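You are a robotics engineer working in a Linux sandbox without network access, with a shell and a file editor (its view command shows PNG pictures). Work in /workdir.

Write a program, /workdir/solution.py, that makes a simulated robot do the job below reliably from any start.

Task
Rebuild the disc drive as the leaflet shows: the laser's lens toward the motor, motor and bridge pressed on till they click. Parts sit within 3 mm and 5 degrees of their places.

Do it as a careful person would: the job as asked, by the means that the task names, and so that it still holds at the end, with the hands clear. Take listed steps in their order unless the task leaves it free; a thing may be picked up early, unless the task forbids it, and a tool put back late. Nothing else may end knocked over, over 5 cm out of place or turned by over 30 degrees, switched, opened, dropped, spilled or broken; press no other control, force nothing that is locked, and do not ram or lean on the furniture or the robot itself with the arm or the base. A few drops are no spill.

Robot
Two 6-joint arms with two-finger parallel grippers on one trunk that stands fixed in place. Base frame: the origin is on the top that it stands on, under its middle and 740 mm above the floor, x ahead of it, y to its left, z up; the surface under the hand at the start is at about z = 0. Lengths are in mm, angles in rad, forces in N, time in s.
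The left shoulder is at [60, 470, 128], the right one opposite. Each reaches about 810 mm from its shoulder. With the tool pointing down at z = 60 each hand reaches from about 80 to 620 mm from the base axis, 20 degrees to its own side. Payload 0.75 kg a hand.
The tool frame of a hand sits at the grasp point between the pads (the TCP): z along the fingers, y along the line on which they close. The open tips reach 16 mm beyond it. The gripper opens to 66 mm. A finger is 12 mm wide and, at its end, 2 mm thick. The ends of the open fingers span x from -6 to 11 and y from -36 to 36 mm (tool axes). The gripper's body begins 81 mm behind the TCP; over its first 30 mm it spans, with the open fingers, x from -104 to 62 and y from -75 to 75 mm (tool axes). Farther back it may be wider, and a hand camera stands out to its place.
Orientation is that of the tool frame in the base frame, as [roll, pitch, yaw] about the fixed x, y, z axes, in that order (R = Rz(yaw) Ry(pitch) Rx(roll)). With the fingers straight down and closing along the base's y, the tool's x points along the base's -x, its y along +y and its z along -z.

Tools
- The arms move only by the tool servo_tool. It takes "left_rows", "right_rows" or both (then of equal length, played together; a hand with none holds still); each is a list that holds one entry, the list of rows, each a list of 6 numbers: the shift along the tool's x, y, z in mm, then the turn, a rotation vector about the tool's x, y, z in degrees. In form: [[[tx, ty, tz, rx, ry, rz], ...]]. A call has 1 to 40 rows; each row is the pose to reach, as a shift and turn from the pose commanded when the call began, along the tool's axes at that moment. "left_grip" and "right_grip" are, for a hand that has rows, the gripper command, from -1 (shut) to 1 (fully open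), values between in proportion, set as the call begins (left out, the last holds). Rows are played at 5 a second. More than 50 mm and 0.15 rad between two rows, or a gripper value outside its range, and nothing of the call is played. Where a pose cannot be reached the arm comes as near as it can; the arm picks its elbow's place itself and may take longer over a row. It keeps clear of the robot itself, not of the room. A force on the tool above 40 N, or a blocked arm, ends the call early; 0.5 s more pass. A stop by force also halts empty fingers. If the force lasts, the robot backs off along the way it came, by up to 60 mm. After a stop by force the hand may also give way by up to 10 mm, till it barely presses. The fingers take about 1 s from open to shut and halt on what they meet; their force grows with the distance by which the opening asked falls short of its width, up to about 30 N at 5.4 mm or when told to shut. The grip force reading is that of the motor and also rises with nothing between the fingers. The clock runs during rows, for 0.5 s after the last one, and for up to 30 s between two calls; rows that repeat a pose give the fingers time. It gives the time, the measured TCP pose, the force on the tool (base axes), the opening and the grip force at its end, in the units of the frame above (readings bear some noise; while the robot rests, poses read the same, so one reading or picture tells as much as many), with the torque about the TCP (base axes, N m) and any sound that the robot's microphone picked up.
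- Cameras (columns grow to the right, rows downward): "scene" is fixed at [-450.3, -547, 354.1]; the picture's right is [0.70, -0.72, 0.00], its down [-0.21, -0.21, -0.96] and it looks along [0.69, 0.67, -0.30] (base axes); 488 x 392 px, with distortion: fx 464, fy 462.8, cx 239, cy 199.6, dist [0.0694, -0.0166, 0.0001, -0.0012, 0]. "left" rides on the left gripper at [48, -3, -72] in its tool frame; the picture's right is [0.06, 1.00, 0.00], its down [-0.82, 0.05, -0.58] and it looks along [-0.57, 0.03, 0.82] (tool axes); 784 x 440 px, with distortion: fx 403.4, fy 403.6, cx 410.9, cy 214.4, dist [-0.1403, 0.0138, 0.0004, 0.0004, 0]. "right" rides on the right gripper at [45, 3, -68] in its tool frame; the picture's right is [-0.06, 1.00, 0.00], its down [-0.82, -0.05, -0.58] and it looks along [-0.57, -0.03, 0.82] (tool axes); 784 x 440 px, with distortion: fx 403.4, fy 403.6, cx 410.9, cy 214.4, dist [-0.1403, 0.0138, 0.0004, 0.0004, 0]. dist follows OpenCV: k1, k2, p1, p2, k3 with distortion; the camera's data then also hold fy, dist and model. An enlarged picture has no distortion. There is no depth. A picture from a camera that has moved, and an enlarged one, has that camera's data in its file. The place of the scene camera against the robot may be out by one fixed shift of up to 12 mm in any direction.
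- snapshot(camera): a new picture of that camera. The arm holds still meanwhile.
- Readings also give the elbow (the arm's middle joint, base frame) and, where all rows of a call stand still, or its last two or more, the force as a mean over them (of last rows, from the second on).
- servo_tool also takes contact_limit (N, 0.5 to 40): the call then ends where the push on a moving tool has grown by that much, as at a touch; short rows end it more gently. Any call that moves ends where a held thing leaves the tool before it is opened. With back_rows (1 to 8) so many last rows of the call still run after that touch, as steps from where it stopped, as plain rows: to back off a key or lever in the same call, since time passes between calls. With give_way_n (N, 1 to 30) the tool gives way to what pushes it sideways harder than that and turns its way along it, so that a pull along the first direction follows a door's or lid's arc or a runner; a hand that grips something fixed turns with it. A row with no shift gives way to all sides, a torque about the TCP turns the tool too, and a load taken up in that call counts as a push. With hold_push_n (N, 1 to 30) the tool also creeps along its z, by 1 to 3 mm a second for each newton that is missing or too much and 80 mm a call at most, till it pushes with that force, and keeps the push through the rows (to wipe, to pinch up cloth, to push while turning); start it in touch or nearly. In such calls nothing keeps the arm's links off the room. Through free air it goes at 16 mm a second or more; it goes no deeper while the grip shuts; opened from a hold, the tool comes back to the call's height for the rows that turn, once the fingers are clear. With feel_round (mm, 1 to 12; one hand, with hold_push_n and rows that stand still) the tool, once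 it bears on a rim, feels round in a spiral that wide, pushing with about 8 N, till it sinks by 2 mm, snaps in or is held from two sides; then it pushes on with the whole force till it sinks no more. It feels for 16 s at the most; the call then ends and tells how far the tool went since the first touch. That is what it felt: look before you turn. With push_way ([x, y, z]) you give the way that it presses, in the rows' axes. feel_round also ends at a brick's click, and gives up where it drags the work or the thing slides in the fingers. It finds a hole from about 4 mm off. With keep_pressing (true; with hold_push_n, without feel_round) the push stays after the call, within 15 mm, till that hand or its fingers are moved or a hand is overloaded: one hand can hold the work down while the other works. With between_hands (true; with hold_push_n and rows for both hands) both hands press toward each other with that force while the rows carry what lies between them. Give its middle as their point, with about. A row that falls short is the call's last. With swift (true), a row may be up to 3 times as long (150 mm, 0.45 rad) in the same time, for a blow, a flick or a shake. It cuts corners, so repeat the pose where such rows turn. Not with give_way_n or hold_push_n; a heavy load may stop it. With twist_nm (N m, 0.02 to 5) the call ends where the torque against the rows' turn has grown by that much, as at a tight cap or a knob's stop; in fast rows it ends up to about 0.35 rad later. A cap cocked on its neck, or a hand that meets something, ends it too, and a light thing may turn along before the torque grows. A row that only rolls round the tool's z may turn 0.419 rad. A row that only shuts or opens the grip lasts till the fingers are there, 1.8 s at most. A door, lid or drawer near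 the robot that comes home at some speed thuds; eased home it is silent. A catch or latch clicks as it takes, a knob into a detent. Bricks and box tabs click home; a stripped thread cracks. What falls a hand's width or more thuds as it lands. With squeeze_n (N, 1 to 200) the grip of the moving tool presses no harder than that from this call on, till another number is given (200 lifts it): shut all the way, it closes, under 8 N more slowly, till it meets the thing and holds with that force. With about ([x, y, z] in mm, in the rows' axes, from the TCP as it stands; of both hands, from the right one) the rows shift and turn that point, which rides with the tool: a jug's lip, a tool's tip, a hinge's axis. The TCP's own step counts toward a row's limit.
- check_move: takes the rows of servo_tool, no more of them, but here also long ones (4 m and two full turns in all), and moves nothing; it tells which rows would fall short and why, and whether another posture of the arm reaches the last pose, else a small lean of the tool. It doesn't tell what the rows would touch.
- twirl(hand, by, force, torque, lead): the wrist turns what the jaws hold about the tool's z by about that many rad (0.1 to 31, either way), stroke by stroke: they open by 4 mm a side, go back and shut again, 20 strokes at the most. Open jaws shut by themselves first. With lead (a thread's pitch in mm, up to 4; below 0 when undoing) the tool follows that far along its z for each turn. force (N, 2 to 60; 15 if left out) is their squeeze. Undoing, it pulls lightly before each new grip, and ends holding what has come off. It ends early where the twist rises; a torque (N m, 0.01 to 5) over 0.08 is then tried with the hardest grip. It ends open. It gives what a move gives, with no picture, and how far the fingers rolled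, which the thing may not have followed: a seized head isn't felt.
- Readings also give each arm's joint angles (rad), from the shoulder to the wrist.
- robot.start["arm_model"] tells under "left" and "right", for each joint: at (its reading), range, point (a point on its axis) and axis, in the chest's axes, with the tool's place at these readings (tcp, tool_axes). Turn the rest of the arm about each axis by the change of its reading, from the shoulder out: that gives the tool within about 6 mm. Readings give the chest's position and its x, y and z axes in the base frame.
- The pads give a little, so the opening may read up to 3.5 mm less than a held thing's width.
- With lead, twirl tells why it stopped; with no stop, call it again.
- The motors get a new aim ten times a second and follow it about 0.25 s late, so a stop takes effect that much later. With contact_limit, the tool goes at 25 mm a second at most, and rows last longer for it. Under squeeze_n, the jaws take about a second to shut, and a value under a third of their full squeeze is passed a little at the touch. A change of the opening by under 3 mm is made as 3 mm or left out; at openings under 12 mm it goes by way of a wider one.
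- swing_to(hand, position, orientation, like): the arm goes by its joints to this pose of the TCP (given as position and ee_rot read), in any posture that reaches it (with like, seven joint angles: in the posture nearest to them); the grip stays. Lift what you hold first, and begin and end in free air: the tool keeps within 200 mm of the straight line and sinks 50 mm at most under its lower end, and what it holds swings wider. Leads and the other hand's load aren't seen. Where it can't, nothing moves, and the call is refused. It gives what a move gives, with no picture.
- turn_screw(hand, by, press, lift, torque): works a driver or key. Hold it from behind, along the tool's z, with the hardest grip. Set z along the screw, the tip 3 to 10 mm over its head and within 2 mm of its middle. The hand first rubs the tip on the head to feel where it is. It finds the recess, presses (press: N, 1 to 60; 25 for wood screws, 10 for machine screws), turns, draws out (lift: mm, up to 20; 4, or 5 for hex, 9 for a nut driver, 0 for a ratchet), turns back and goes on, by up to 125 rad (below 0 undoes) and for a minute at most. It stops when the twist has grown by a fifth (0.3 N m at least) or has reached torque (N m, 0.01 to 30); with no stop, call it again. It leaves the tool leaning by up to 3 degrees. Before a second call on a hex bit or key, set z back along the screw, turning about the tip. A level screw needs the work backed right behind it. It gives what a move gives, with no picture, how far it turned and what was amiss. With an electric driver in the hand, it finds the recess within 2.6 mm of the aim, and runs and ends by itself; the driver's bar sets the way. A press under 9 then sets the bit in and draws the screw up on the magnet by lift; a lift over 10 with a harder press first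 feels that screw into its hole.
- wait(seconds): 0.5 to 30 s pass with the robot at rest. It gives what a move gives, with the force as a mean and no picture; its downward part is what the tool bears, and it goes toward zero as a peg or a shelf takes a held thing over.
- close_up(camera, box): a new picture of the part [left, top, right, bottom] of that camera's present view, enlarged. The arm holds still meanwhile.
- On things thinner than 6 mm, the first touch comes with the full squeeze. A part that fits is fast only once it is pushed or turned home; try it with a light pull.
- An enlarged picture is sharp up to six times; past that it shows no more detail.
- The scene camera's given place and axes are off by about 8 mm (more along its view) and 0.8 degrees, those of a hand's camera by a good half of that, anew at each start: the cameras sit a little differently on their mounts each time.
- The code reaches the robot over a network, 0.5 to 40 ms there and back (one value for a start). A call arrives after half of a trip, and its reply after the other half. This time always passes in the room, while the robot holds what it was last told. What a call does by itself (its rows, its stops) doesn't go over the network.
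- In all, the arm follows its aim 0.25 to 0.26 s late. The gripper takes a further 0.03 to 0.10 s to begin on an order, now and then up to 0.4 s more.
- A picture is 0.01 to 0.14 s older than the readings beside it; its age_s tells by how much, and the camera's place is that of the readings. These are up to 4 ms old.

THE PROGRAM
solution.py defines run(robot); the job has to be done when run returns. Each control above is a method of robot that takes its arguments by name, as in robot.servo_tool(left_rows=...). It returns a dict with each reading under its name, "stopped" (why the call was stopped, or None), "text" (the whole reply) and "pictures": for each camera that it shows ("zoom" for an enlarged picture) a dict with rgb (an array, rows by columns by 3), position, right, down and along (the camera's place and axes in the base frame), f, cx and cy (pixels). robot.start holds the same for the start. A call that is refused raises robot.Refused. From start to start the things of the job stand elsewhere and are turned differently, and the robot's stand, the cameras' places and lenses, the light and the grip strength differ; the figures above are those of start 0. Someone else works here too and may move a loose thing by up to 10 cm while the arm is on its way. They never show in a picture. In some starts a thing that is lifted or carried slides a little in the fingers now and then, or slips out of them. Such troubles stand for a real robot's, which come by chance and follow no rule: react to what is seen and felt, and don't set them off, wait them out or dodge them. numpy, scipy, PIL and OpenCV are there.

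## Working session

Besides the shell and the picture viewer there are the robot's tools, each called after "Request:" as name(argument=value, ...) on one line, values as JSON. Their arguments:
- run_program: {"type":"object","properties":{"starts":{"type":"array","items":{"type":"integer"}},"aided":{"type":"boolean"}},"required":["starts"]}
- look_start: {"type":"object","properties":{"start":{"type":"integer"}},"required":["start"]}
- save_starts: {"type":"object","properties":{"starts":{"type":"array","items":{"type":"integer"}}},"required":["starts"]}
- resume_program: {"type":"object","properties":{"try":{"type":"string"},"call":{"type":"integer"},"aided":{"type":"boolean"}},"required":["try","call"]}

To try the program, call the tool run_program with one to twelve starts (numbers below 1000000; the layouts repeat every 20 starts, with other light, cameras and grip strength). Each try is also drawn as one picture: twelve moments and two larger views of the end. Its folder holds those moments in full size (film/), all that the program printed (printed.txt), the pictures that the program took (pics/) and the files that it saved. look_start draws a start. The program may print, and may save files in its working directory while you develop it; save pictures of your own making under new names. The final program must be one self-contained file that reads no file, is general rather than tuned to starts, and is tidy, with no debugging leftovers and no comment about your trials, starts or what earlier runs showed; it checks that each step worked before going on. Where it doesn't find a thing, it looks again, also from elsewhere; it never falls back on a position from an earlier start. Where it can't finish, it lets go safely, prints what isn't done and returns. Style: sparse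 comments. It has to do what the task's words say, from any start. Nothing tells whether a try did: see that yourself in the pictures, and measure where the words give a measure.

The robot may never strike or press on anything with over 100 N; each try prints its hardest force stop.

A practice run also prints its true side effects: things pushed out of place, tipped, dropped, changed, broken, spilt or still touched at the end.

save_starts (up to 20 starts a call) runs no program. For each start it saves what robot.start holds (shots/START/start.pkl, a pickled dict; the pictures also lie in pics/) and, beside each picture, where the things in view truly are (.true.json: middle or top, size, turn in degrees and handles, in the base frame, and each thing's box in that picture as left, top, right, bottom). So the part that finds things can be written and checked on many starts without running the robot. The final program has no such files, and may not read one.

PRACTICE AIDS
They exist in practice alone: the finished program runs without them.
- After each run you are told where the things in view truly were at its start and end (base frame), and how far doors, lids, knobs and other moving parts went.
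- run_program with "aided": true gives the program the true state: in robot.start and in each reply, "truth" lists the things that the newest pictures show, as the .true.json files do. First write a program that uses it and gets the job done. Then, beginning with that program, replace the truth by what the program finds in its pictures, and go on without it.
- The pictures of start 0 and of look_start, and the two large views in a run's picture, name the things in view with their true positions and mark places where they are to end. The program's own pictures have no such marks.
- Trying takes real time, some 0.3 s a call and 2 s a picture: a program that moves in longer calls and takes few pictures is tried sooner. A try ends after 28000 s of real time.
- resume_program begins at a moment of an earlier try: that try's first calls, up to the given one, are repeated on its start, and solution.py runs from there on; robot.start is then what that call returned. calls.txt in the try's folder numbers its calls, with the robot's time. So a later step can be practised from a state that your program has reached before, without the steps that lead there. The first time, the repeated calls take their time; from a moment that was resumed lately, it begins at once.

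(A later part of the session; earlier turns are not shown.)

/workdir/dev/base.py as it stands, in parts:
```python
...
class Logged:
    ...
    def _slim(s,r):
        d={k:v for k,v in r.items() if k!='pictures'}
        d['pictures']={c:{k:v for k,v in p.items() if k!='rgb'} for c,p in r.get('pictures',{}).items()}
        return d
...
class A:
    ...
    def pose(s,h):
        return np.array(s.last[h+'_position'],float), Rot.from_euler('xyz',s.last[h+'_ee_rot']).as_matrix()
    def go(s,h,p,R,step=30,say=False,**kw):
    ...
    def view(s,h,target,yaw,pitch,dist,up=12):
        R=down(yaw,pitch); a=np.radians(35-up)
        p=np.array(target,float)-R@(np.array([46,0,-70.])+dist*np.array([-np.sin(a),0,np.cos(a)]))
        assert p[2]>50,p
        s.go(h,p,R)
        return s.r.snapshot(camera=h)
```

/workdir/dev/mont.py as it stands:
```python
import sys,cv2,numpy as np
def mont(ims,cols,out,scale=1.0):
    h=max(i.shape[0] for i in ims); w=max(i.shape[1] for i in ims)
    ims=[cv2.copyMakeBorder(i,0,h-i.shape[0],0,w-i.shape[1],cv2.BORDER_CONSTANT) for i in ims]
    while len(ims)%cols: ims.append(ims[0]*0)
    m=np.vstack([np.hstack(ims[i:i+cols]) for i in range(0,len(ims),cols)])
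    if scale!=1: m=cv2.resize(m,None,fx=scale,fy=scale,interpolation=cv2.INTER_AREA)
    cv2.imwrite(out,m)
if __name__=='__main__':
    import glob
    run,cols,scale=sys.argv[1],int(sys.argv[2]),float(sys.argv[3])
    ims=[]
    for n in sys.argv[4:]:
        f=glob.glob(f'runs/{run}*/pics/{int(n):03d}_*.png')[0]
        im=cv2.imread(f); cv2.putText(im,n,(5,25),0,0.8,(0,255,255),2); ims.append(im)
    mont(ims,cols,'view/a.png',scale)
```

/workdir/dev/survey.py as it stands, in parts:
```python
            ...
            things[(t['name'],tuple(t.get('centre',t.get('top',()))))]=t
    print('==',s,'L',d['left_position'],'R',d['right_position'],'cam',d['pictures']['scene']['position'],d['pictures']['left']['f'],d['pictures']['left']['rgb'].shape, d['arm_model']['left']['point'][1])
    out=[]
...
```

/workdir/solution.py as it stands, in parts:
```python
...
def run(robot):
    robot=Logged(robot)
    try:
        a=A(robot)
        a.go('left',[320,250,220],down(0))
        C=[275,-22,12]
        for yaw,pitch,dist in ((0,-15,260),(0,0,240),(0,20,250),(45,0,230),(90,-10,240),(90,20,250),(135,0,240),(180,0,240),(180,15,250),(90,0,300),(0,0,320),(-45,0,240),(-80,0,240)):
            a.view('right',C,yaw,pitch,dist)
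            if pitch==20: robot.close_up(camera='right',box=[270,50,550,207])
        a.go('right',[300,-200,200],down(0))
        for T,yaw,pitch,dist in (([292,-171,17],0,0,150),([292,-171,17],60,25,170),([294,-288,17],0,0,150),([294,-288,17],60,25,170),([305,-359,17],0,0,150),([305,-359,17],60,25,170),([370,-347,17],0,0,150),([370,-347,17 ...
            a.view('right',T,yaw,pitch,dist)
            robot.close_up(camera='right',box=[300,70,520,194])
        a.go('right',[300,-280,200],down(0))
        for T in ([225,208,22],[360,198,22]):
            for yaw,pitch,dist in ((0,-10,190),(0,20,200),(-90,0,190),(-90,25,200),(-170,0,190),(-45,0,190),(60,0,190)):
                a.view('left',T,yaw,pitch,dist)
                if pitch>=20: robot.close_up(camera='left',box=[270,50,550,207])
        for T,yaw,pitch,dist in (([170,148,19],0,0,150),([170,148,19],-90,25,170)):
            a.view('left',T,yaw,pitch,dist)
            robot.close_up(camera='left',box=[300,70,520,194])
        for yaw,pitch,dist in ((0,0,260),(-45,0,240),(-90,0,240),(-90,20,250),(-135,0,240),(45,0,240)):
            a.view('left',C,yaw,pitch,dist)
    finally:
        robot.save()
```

View /workdir/view/a.png

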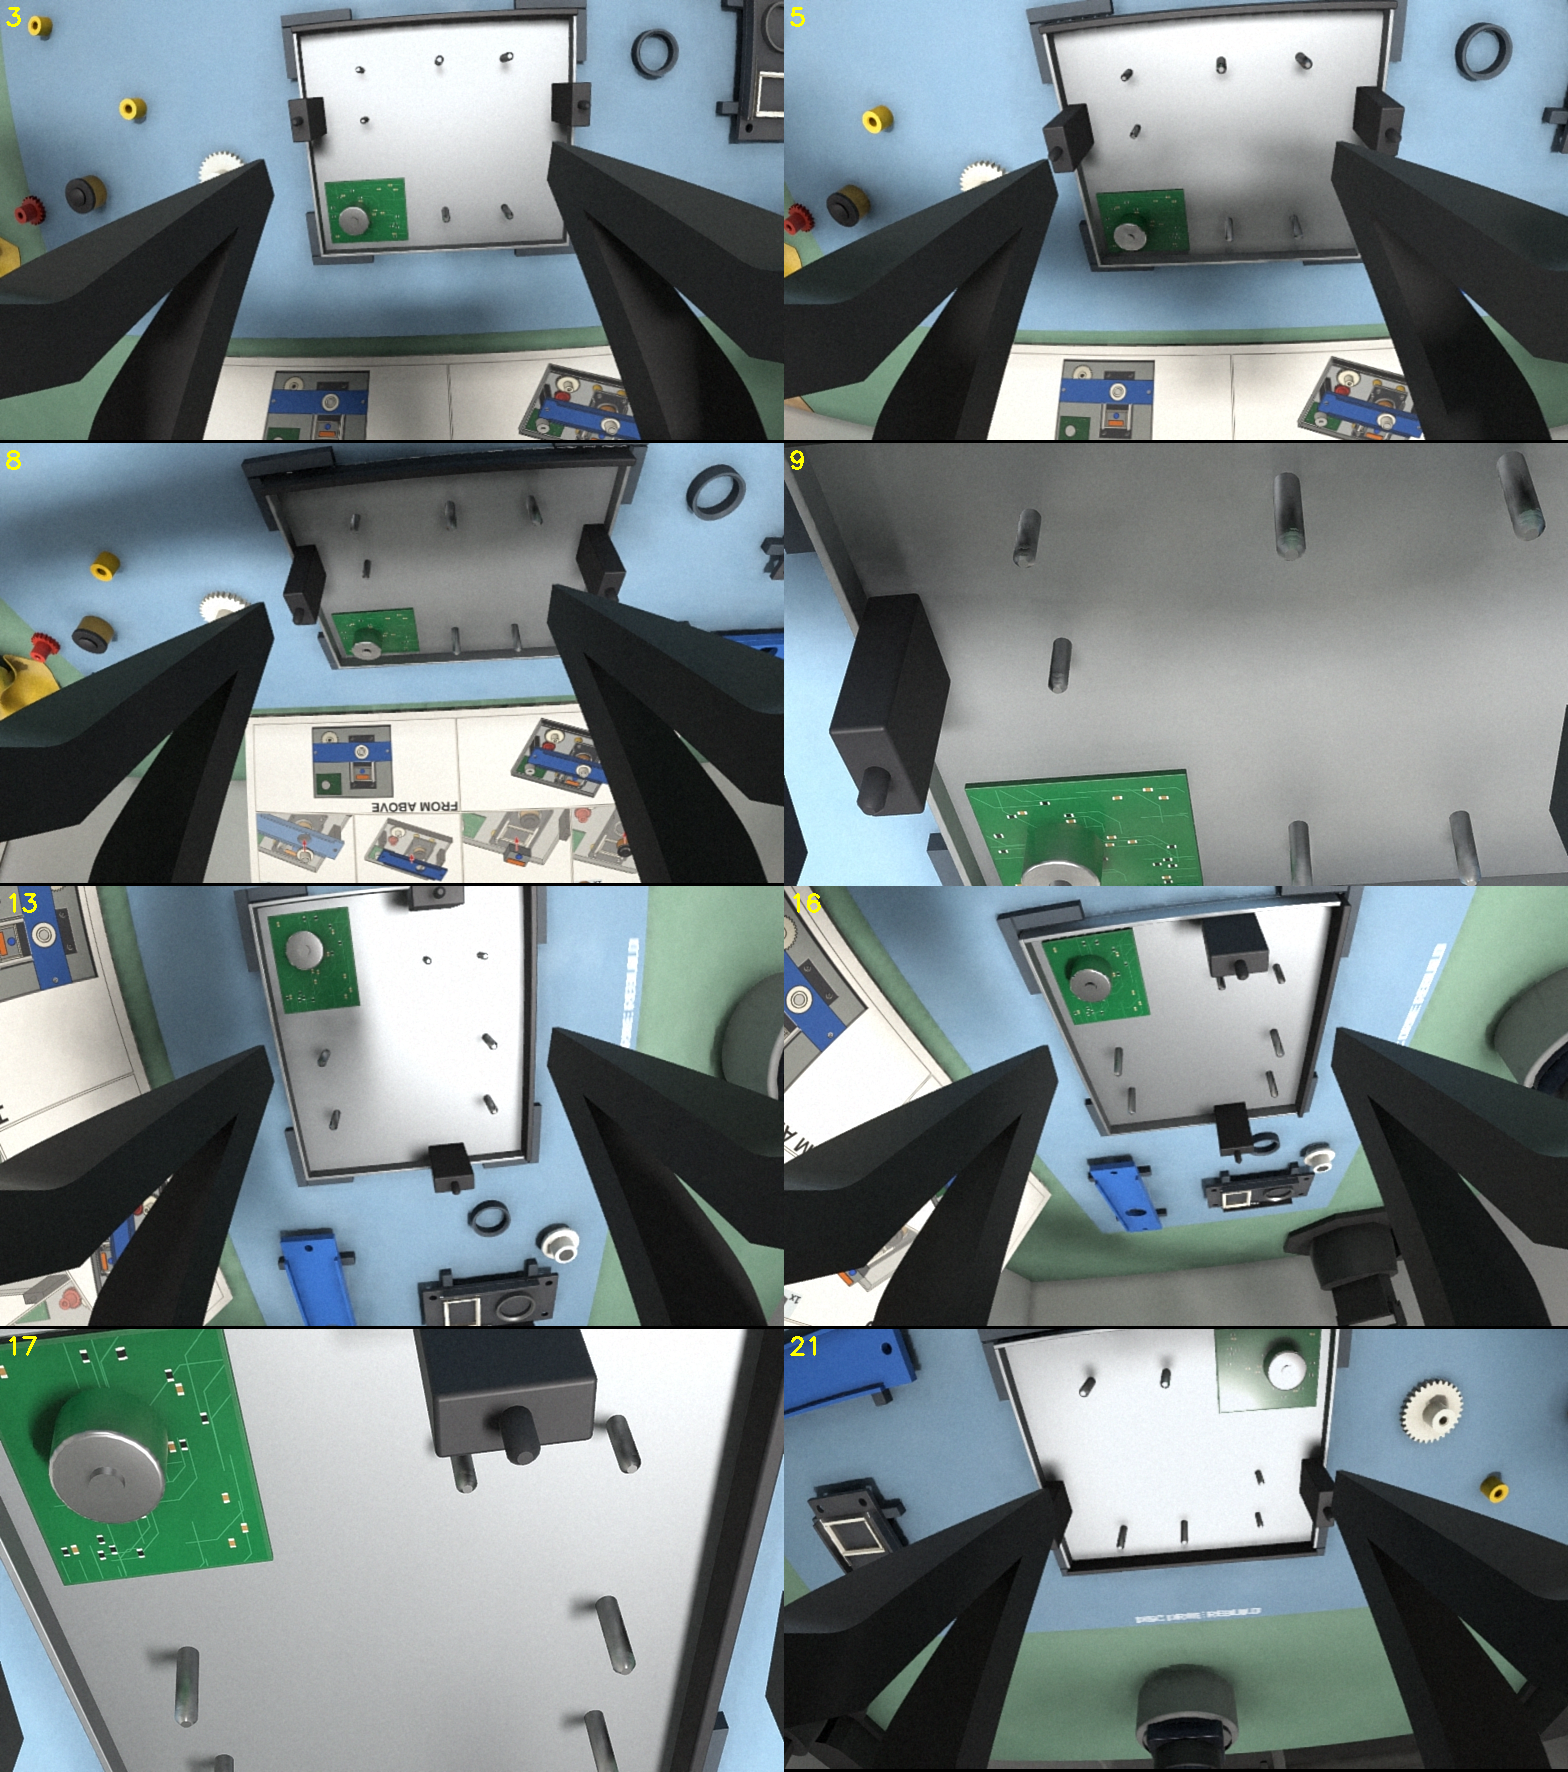

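```bash
cd /workdir; python3 - <<'E'
import cv2,sys
sys.path.insert(0,'dev')
from mont import mont
p='runs/004_start3/pics/'
ims=[cv2.imread(p+f'{n:03d}_zoom.png')[::-1,::-1][:,130:654].copy() for n in (38,41,45,48,52,55,59,62,66,69,112,115)]
mont(ims,4,'view/a.png',0.8)
E
python3 - <<'E'
import cv2,sys
sys.path.insert(0,'/workdir/dev')
from mont import mont
import glob
ims=[cv2.imread(glob.glob(f'/workdir/runs/004_start3/pics/{n:03d}_*.png')[0]) for n in (73,76,79,82,97,101)]
mont(ims,2,'/workdir/view/b.png',1)
E
```

```text
(no output)
```

View /workdir/view/a.png

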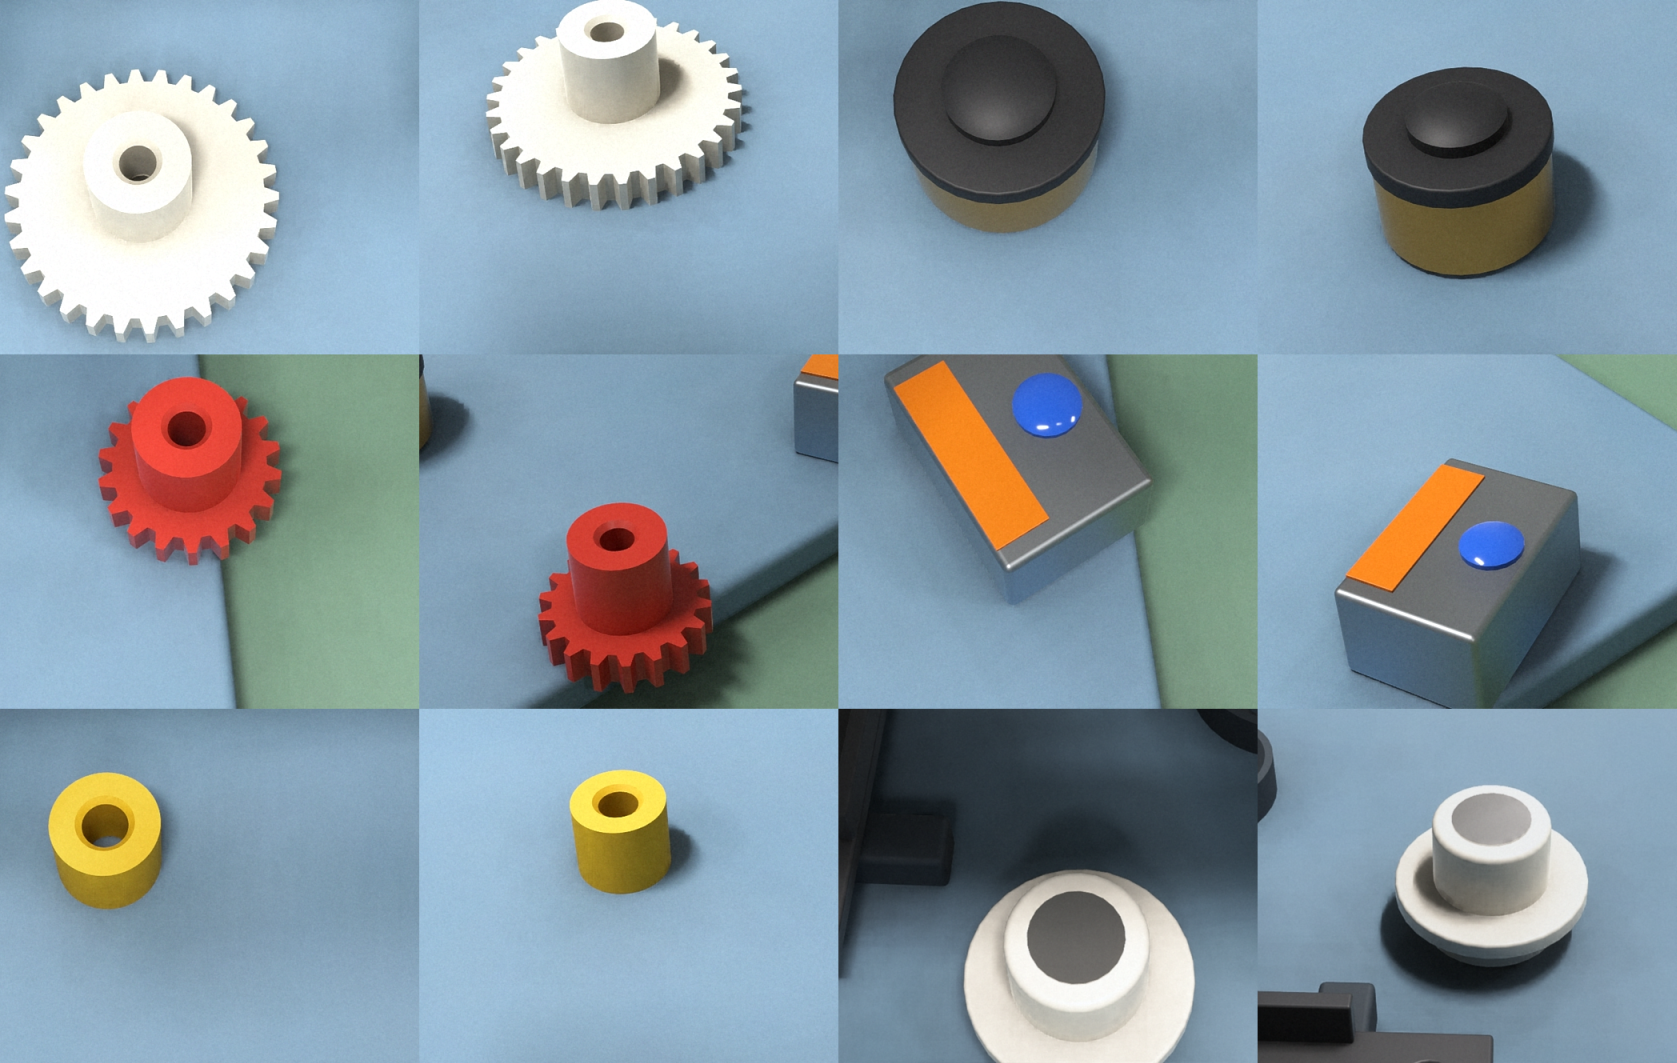

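View /workdir/view/b.png

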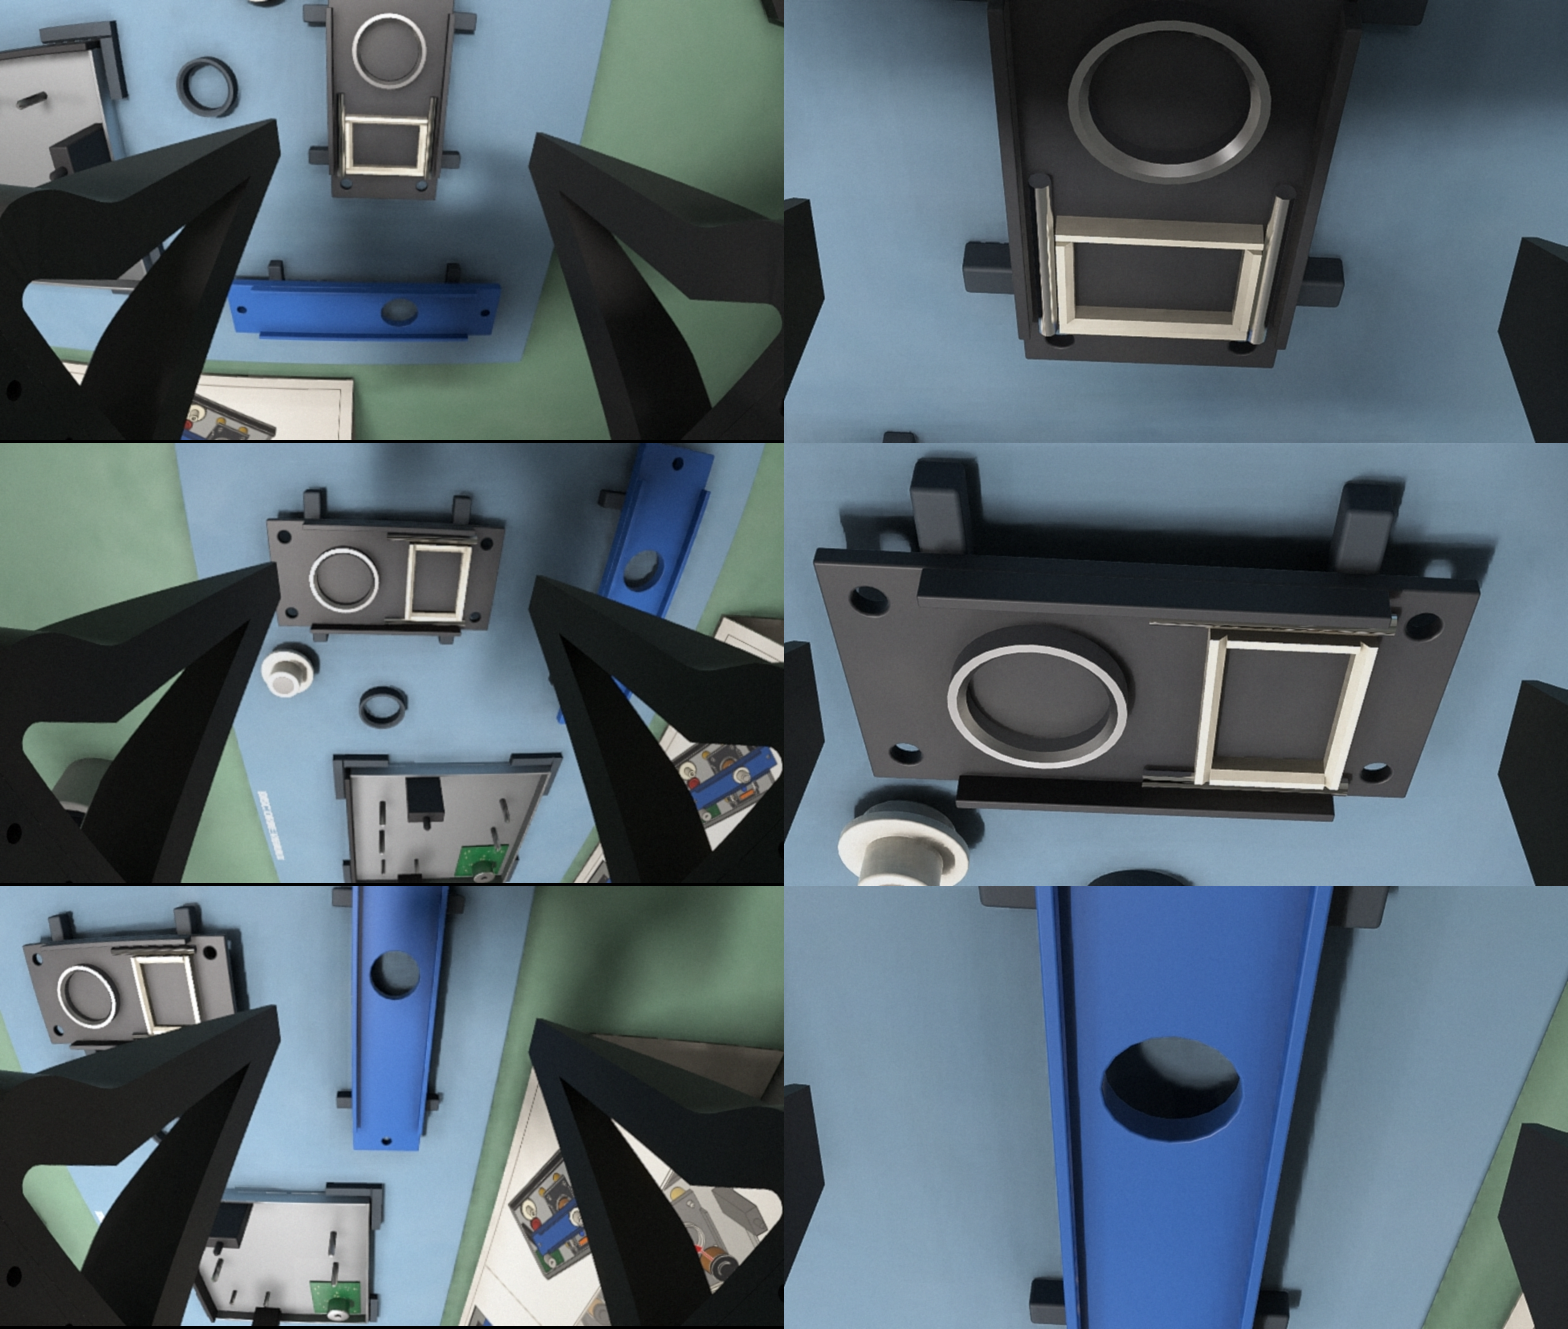

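```bash
cd /workdir; cat > dev/data.py <<'E'
import pickle,glob,json,cv2,numpy as np,os
from scipy.spatial.transform import Rotation as Rot
def load(run):
    d=glob.glob(f'/workdir/runs/{run}*')[0]
    log=pickle.load(open(d+'/log.pkl','rb'))
    files=sorted(glob.glob(d+'/pics/*.png'))
    files=[f for f in files if not os.path.basename(f).startswith('000_')]
    out={}; last=log[0][2]; k=0; cam=None
    for i,(name,kw,r) in enumerate(log):
        if 'left_position' in r: last=r
        if name in('snapshot','close_up'):
            f=files[k]; k+=1
            p=dict(list(r['pictures'].values())[0]); p['file']=f; p['hand']=kw['camera']; p['read']=last; p['call']=i; p['zoom']=name=='close_up'
            out[int(os.path.basename(f).split('_')[0])]=p
    return log,out
def rgb(p):
    if 'rgb' not in p: p['rgb']=cv2.imread(p['file'])[:,:,::-1].copy()
    return p['rgb']
def Tof(p):
    T=np.eye(4); T[:3,:3]=Rot.from_matrix(np.array([p['right'],p['down'],p['along']]).T).as_matrix(); T[:3,3]=p['position']; return T
def Kof(p):
    return np.array([[p['f'],0,p['cx']],[0,p.get('fy',p['f']),p['cy']],[0,0,1.]]),np.array(p.get('dist',np.zeros(5)),float)
def rectify(p,T,z,x0,x1,y0,y1,s):
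    K,D=Kof(p)
    xs=np.arange(x1,x0,-1/s); ys=np.arange(y1,y0,-1/s)
    X,Y=np.meshgrid(xs,ys,indexing='ij')
    P=np.stack([X,Y,np.full_like(X,z)],-1).reshape(-1,3)
    Pc=(P-T[:3,3])@T[:3,:3]
    uv=cv2.projectPoints(Pc,np.zeros(3),np.zeros(3),K,D)[0].reshape(*X.shape,2).astype(np.float32)
    im=cv2.remap(rgb(p)[:,:,::-1],uv[...,0],uv[...,1],cv2.INTER_CUBIC)
    for x in range(int(np.ceil(x0/10))*10,int(x1)+1,10):
        v=int((x1-x)*s); cv2.line(im,(0,v),(12,v),(0,255,255),1); cv2.putText(im,str(x),(14,v+4),0,0.35,(0,0,255),1)
        for y in range(int(np.ceil(y0/10))*10,int(y1)+1,10): cv2.circle(im,(int((y1-y)*s),v),1,(0,0,255),-1)
    for y in range(int(np.ceil(y0/10))*10,int(y1)+1,10):
        u=int((y1-y)*s); cv2.line(im,(u,0),(u,12),(0,255,255),1); cv2.putText(im,str(y),(u-10,24),0,0.35,(0,0,255),1)
    return im
def pnp(p,P,uv):
    K,D=Kof(p); T0=np.linalg.inv(Tof(p))
    ok,r,t=cv2.solvePnP(np.array(P,float),np.array(uv,float),K,D,flags=cv2.SOLVEPNP_SQPNP)
    ok,r,t=cv2.solvePnP(np.array(P,float),np.array(uv,float),K,D,r,t,True)
    T=np.eye(4); T[:3,:3]=cv2.Rodrigues(r)[0]; T[:3,3]=t[:,0]
    e=cv2.projectPoints(np.array(P,float),r,t,K,D)[0][:,0]-uv
    return np.linalg.inv(T),e
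E
python3 - <<'E'
import sys; sys.path.insert(0,'/workdir/dev')
from data import *; from mont import mont
log,P=load('004')
ims=[]
for n in (3,16):
    im=rgb(P[n])[0:330,190:640,::-1]; im=cv2.resize(im,None,fx=3,fy=3,interpolation=cv2.INTER_CUBIC)
    im=(255*(im/255.)**0.6).astype(np.uint8)
    for u in range(200,640,20): cv2.putText(im,str(u),(int((u-190+.5)*3)-12,12),0,0.4,(0,0,255),1); cv2.line(im,(int((u-190+.5)*3),14),(int((u-190+.5)*3),22),(0,0,255))
    for v in range(20,330,20): cv2.putText(im,str(v),(0,int((v+.5)*3)+4),0,0.4,(0,0,255),1)
    ims.append(im)
mont(ims,1,'/workdir/view/a.png')
E
```

```text
(no output)
```

View /workdir/view/a.png

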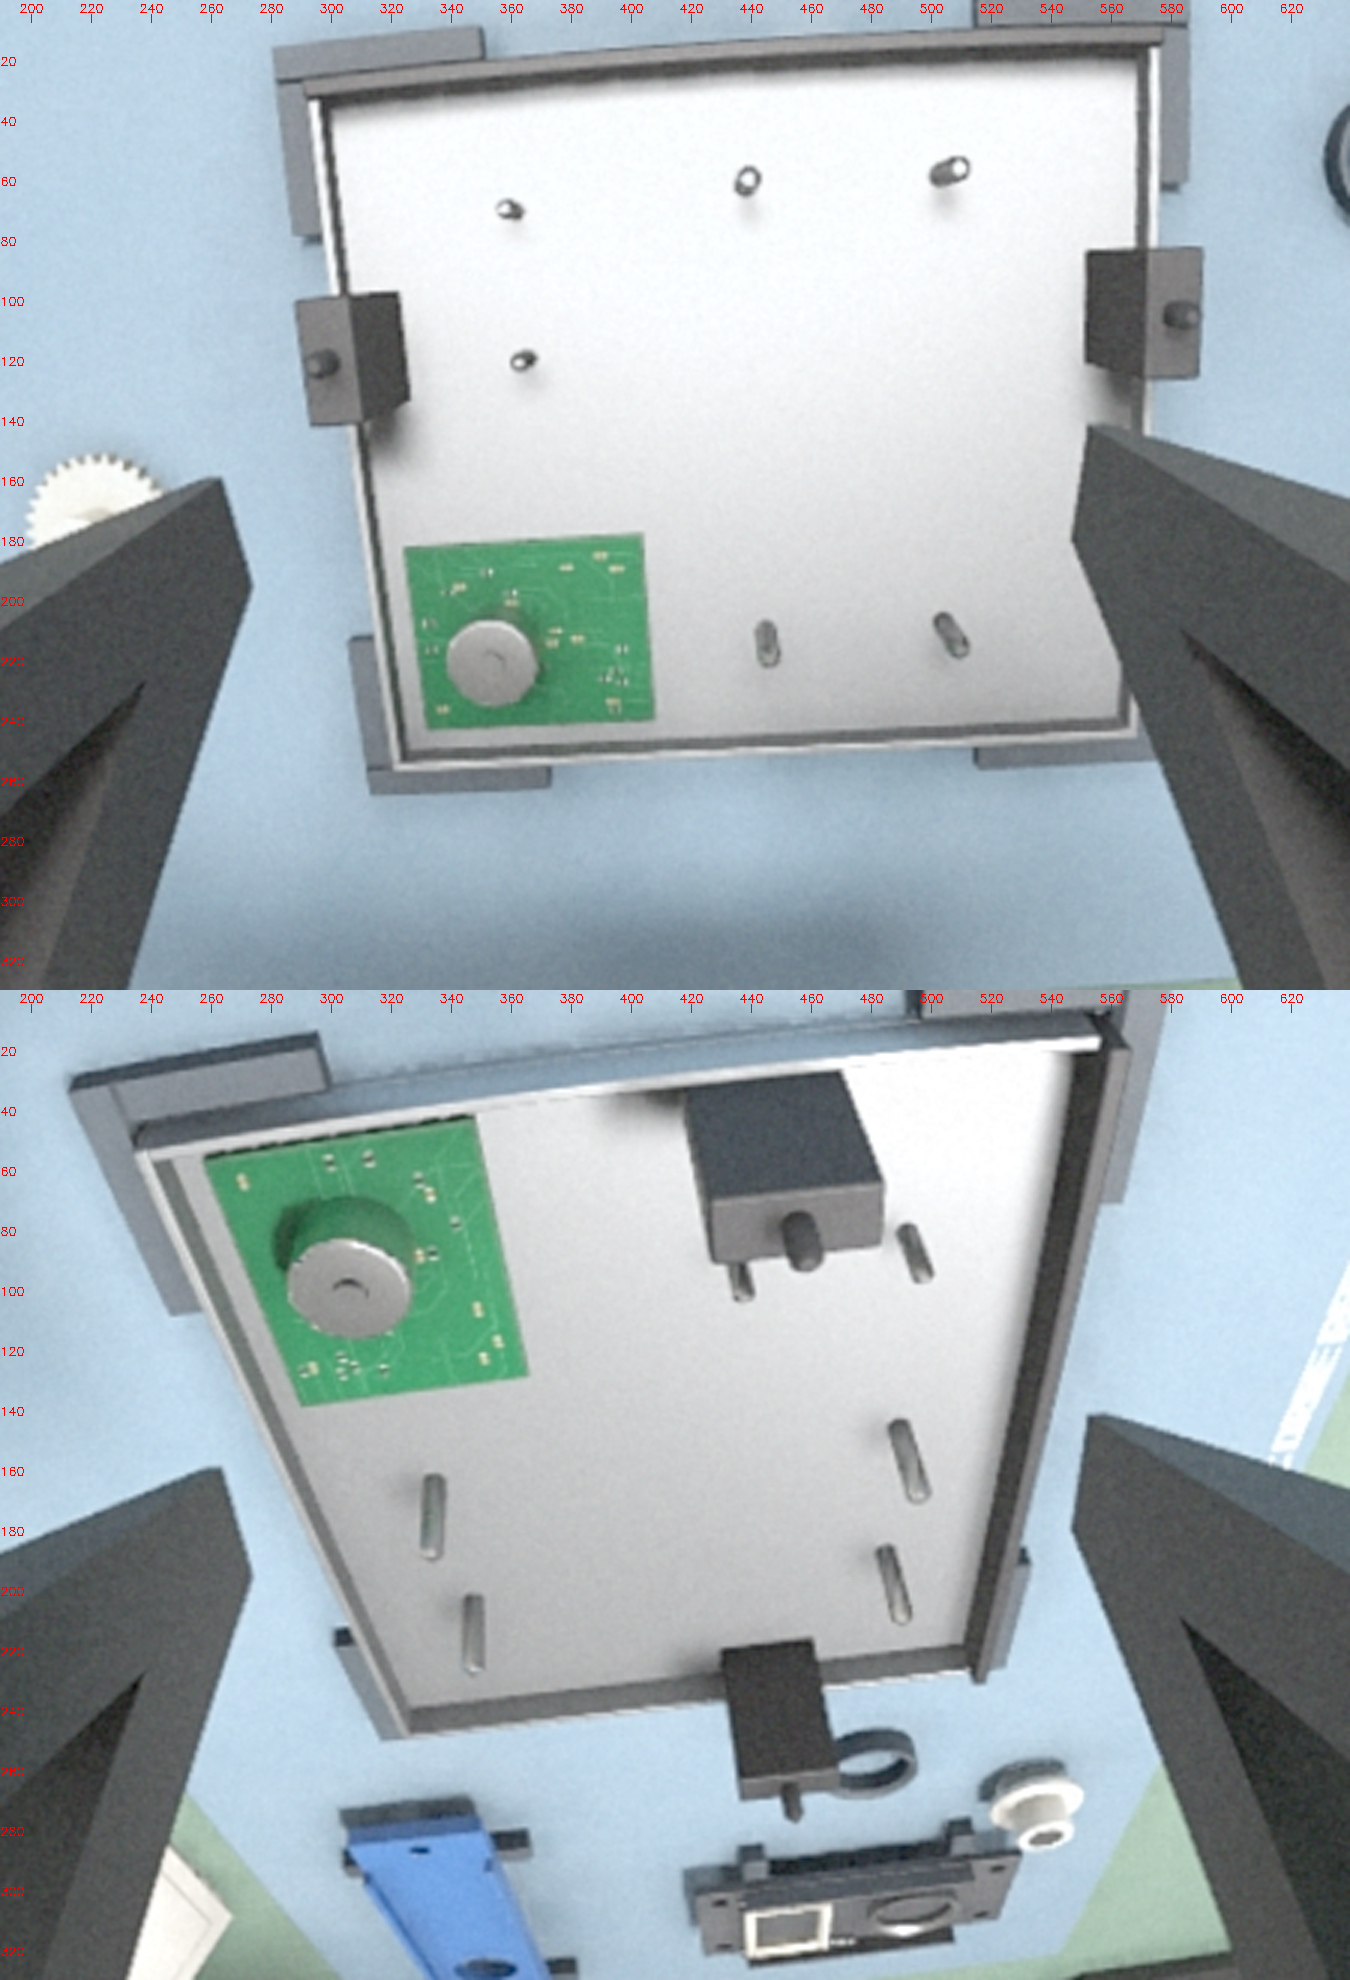

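```bash
cd /workdir; python3 - <<'E'
import sys; sys.path.insert(0,'/workdir/dev')
from data import *
from scipy.optimize import least_squares
np.set_printoptions(precision=1,suppress=True)
log,P=load('004')
pts=dict(pFR=(425,729,204,1161),pFL=(654,719,301,1406),pNL=(643,534,528,1375),pNR=(405,548,475,1120),rFR=(394,772,133,1152),rFL=(1137,739,405,1738),
fR=(303,82,1131,1047),fL=(1163,27,987,1685),tRon=(294,301,883,1181),tRof=(311,425,709,1202),tRin=(352,297,882,1245),tRif=(362,422,714,1263),
tLin=(1145,250,836,1771),tLif=(1144,380,740,1779),tLon=(1202,247,835,1790),tLof=(1198,377,743,1799),gR=(315,366,806,1262),gL=(1189,315,794,1818),
NR=(749,180,918,1497),NL=(959,168,902,1619),FR=(768,660,431,1556),FL=(960,651,475,1669),bNR=(746,184,898,1426),bNL=(942,174,886,1551),bFR=(766,629,434,1480),bFL=(944,622,472,1600),
pinN=(505,209,925,1278),pinF=(519,363,744,1297),bpinN=(515,211,908,1230),c0=(370,795,69,1091),c1=(551,787,172,1315),c2=(349,637,324,1050),can=(492,663,349,1289))
A=np.array(list(pts.values()),float); A[:,3]-=990; A=(A+.5)/3-.5; A[:,[0,2]]+=190
K,D=Kof(P[3]); names=list(pts)
n=[cv2.undistortPoints(A[:,2*i:2*i+2].copy()[:,None],K,D)[:,0] for i in range(2)]
T=[Tof(P[3]),Tof(P[16])]
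for t in T: t[:3,3]-=[275,-22,0]
def tri(T):
    X=cv2.triangulatePoints(np.linalg.inv(T[0])[:3],np.linalg.inv(T[1])[:3],n[0].T,n[1].T); return (X[:3]/X[3]).T
X0=tri(T); ix={k:i for i,k in enumerate(names)}
def f(x):
    X=x[12:].reshape(-1,3); r=[]
    for i in range(2):
        R=Rot.from_rotvec(x[6*i:6*i+3]).as_matrix()@T[i][:3,:3]; c=(X-T[i][:3,3]-x[6*i+3:6*i+6])@R
        r+=list(((c[:,:2]/c[:,2:]-n[i])*400).ravel())
    r+=list(X[ix['rFR'],:2]-[75,-85])+list(X[ix['rFL'],:2]-[75,85])+[X[ix['fR'],1]+85,X[ix['fL'],1]-85,X[ix['gR'],2]-59,X[ix['gL'],2]-59]
    for g in (['pFR','pFL','pNL','pNR'],['NR','NL','FR','FL'],['bNR','bNL','bFR','bFL'],['rFR','rFL'],['fR','fL']):
        z=X[[ix[k] for k in g],2]; r+=list(z-z.mean())
    return np.array(r)
s=least_squares(f,np.r_[np.zeros(12),X0.ravel()])
print(np.sqrt(np.mean(s.fun**2)), np.degrees(s.x[:3]),s.x[3:6],np.degrees(s.x[6:9]),s.x[9:12])
print('; '.join(f'{k} {x}' for k,x in zip(names,s.x[12:].reshape(-1,3))))
E
```

```text
0.21640101863224184 [-1.7  3.7 -0.6] [ 8.2 -3.9  0.5] [-0.4  4.  -1.4] [ 3.2 -5.  -4.2]
pFR [ 67.2 -78.1  13.7]; pFL [ 67.6 -24.4  13.3]; pNL [ 24.  -24.1  13.1]; pNR [ 23.9 -77.7  13.4]; rFR [ 75.  -85.1  20.1]; rFL [75.  85.1 19.8]; fR [-75.  -84.9  24.5]; fL [-74.7  84.9  25. ]; tRon [-31.7 -82.7  50.4]; tRof [ -8.5 -82.4  50.5]; tRin [-32.  -71.8  49.8]; tRif [ -8.6 -72.5  50.4]; tLin [-31.3  72.5  51.1]; tLif [-8.2 73.1 49.8]; tLon [-31.6  83.3  50.3]; tLof [-8.5 83.3 49.7]; gR [-20.  -77.3  58.9]; gL [-20.   77.8  59.1]; NR [-48.    2.6  31.6]; NL [-48.2  42.7  31.6]; FR [48.2  2.  31.8]; FL [48.  42.3 31.5]; bNR [-48.6   2.5  11.5]; bNL [-48.7  43.   11.5]; bFR [47.9  2.2 11.2]; bFL [48.1 42.5 11.4]; pinN [-46.4 -45.9  25.5]; pinF [-15.7 -45.9  25.2]; bpinN [-46.6 -46.1  12. ]; c0 [ 83.1 -93.9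  14.3]; c1 [ 83.3 -49.9  13.8]; c2 [ 43.5 -93.2  14.5]; can [ 48.2 -58.   25.4]
```

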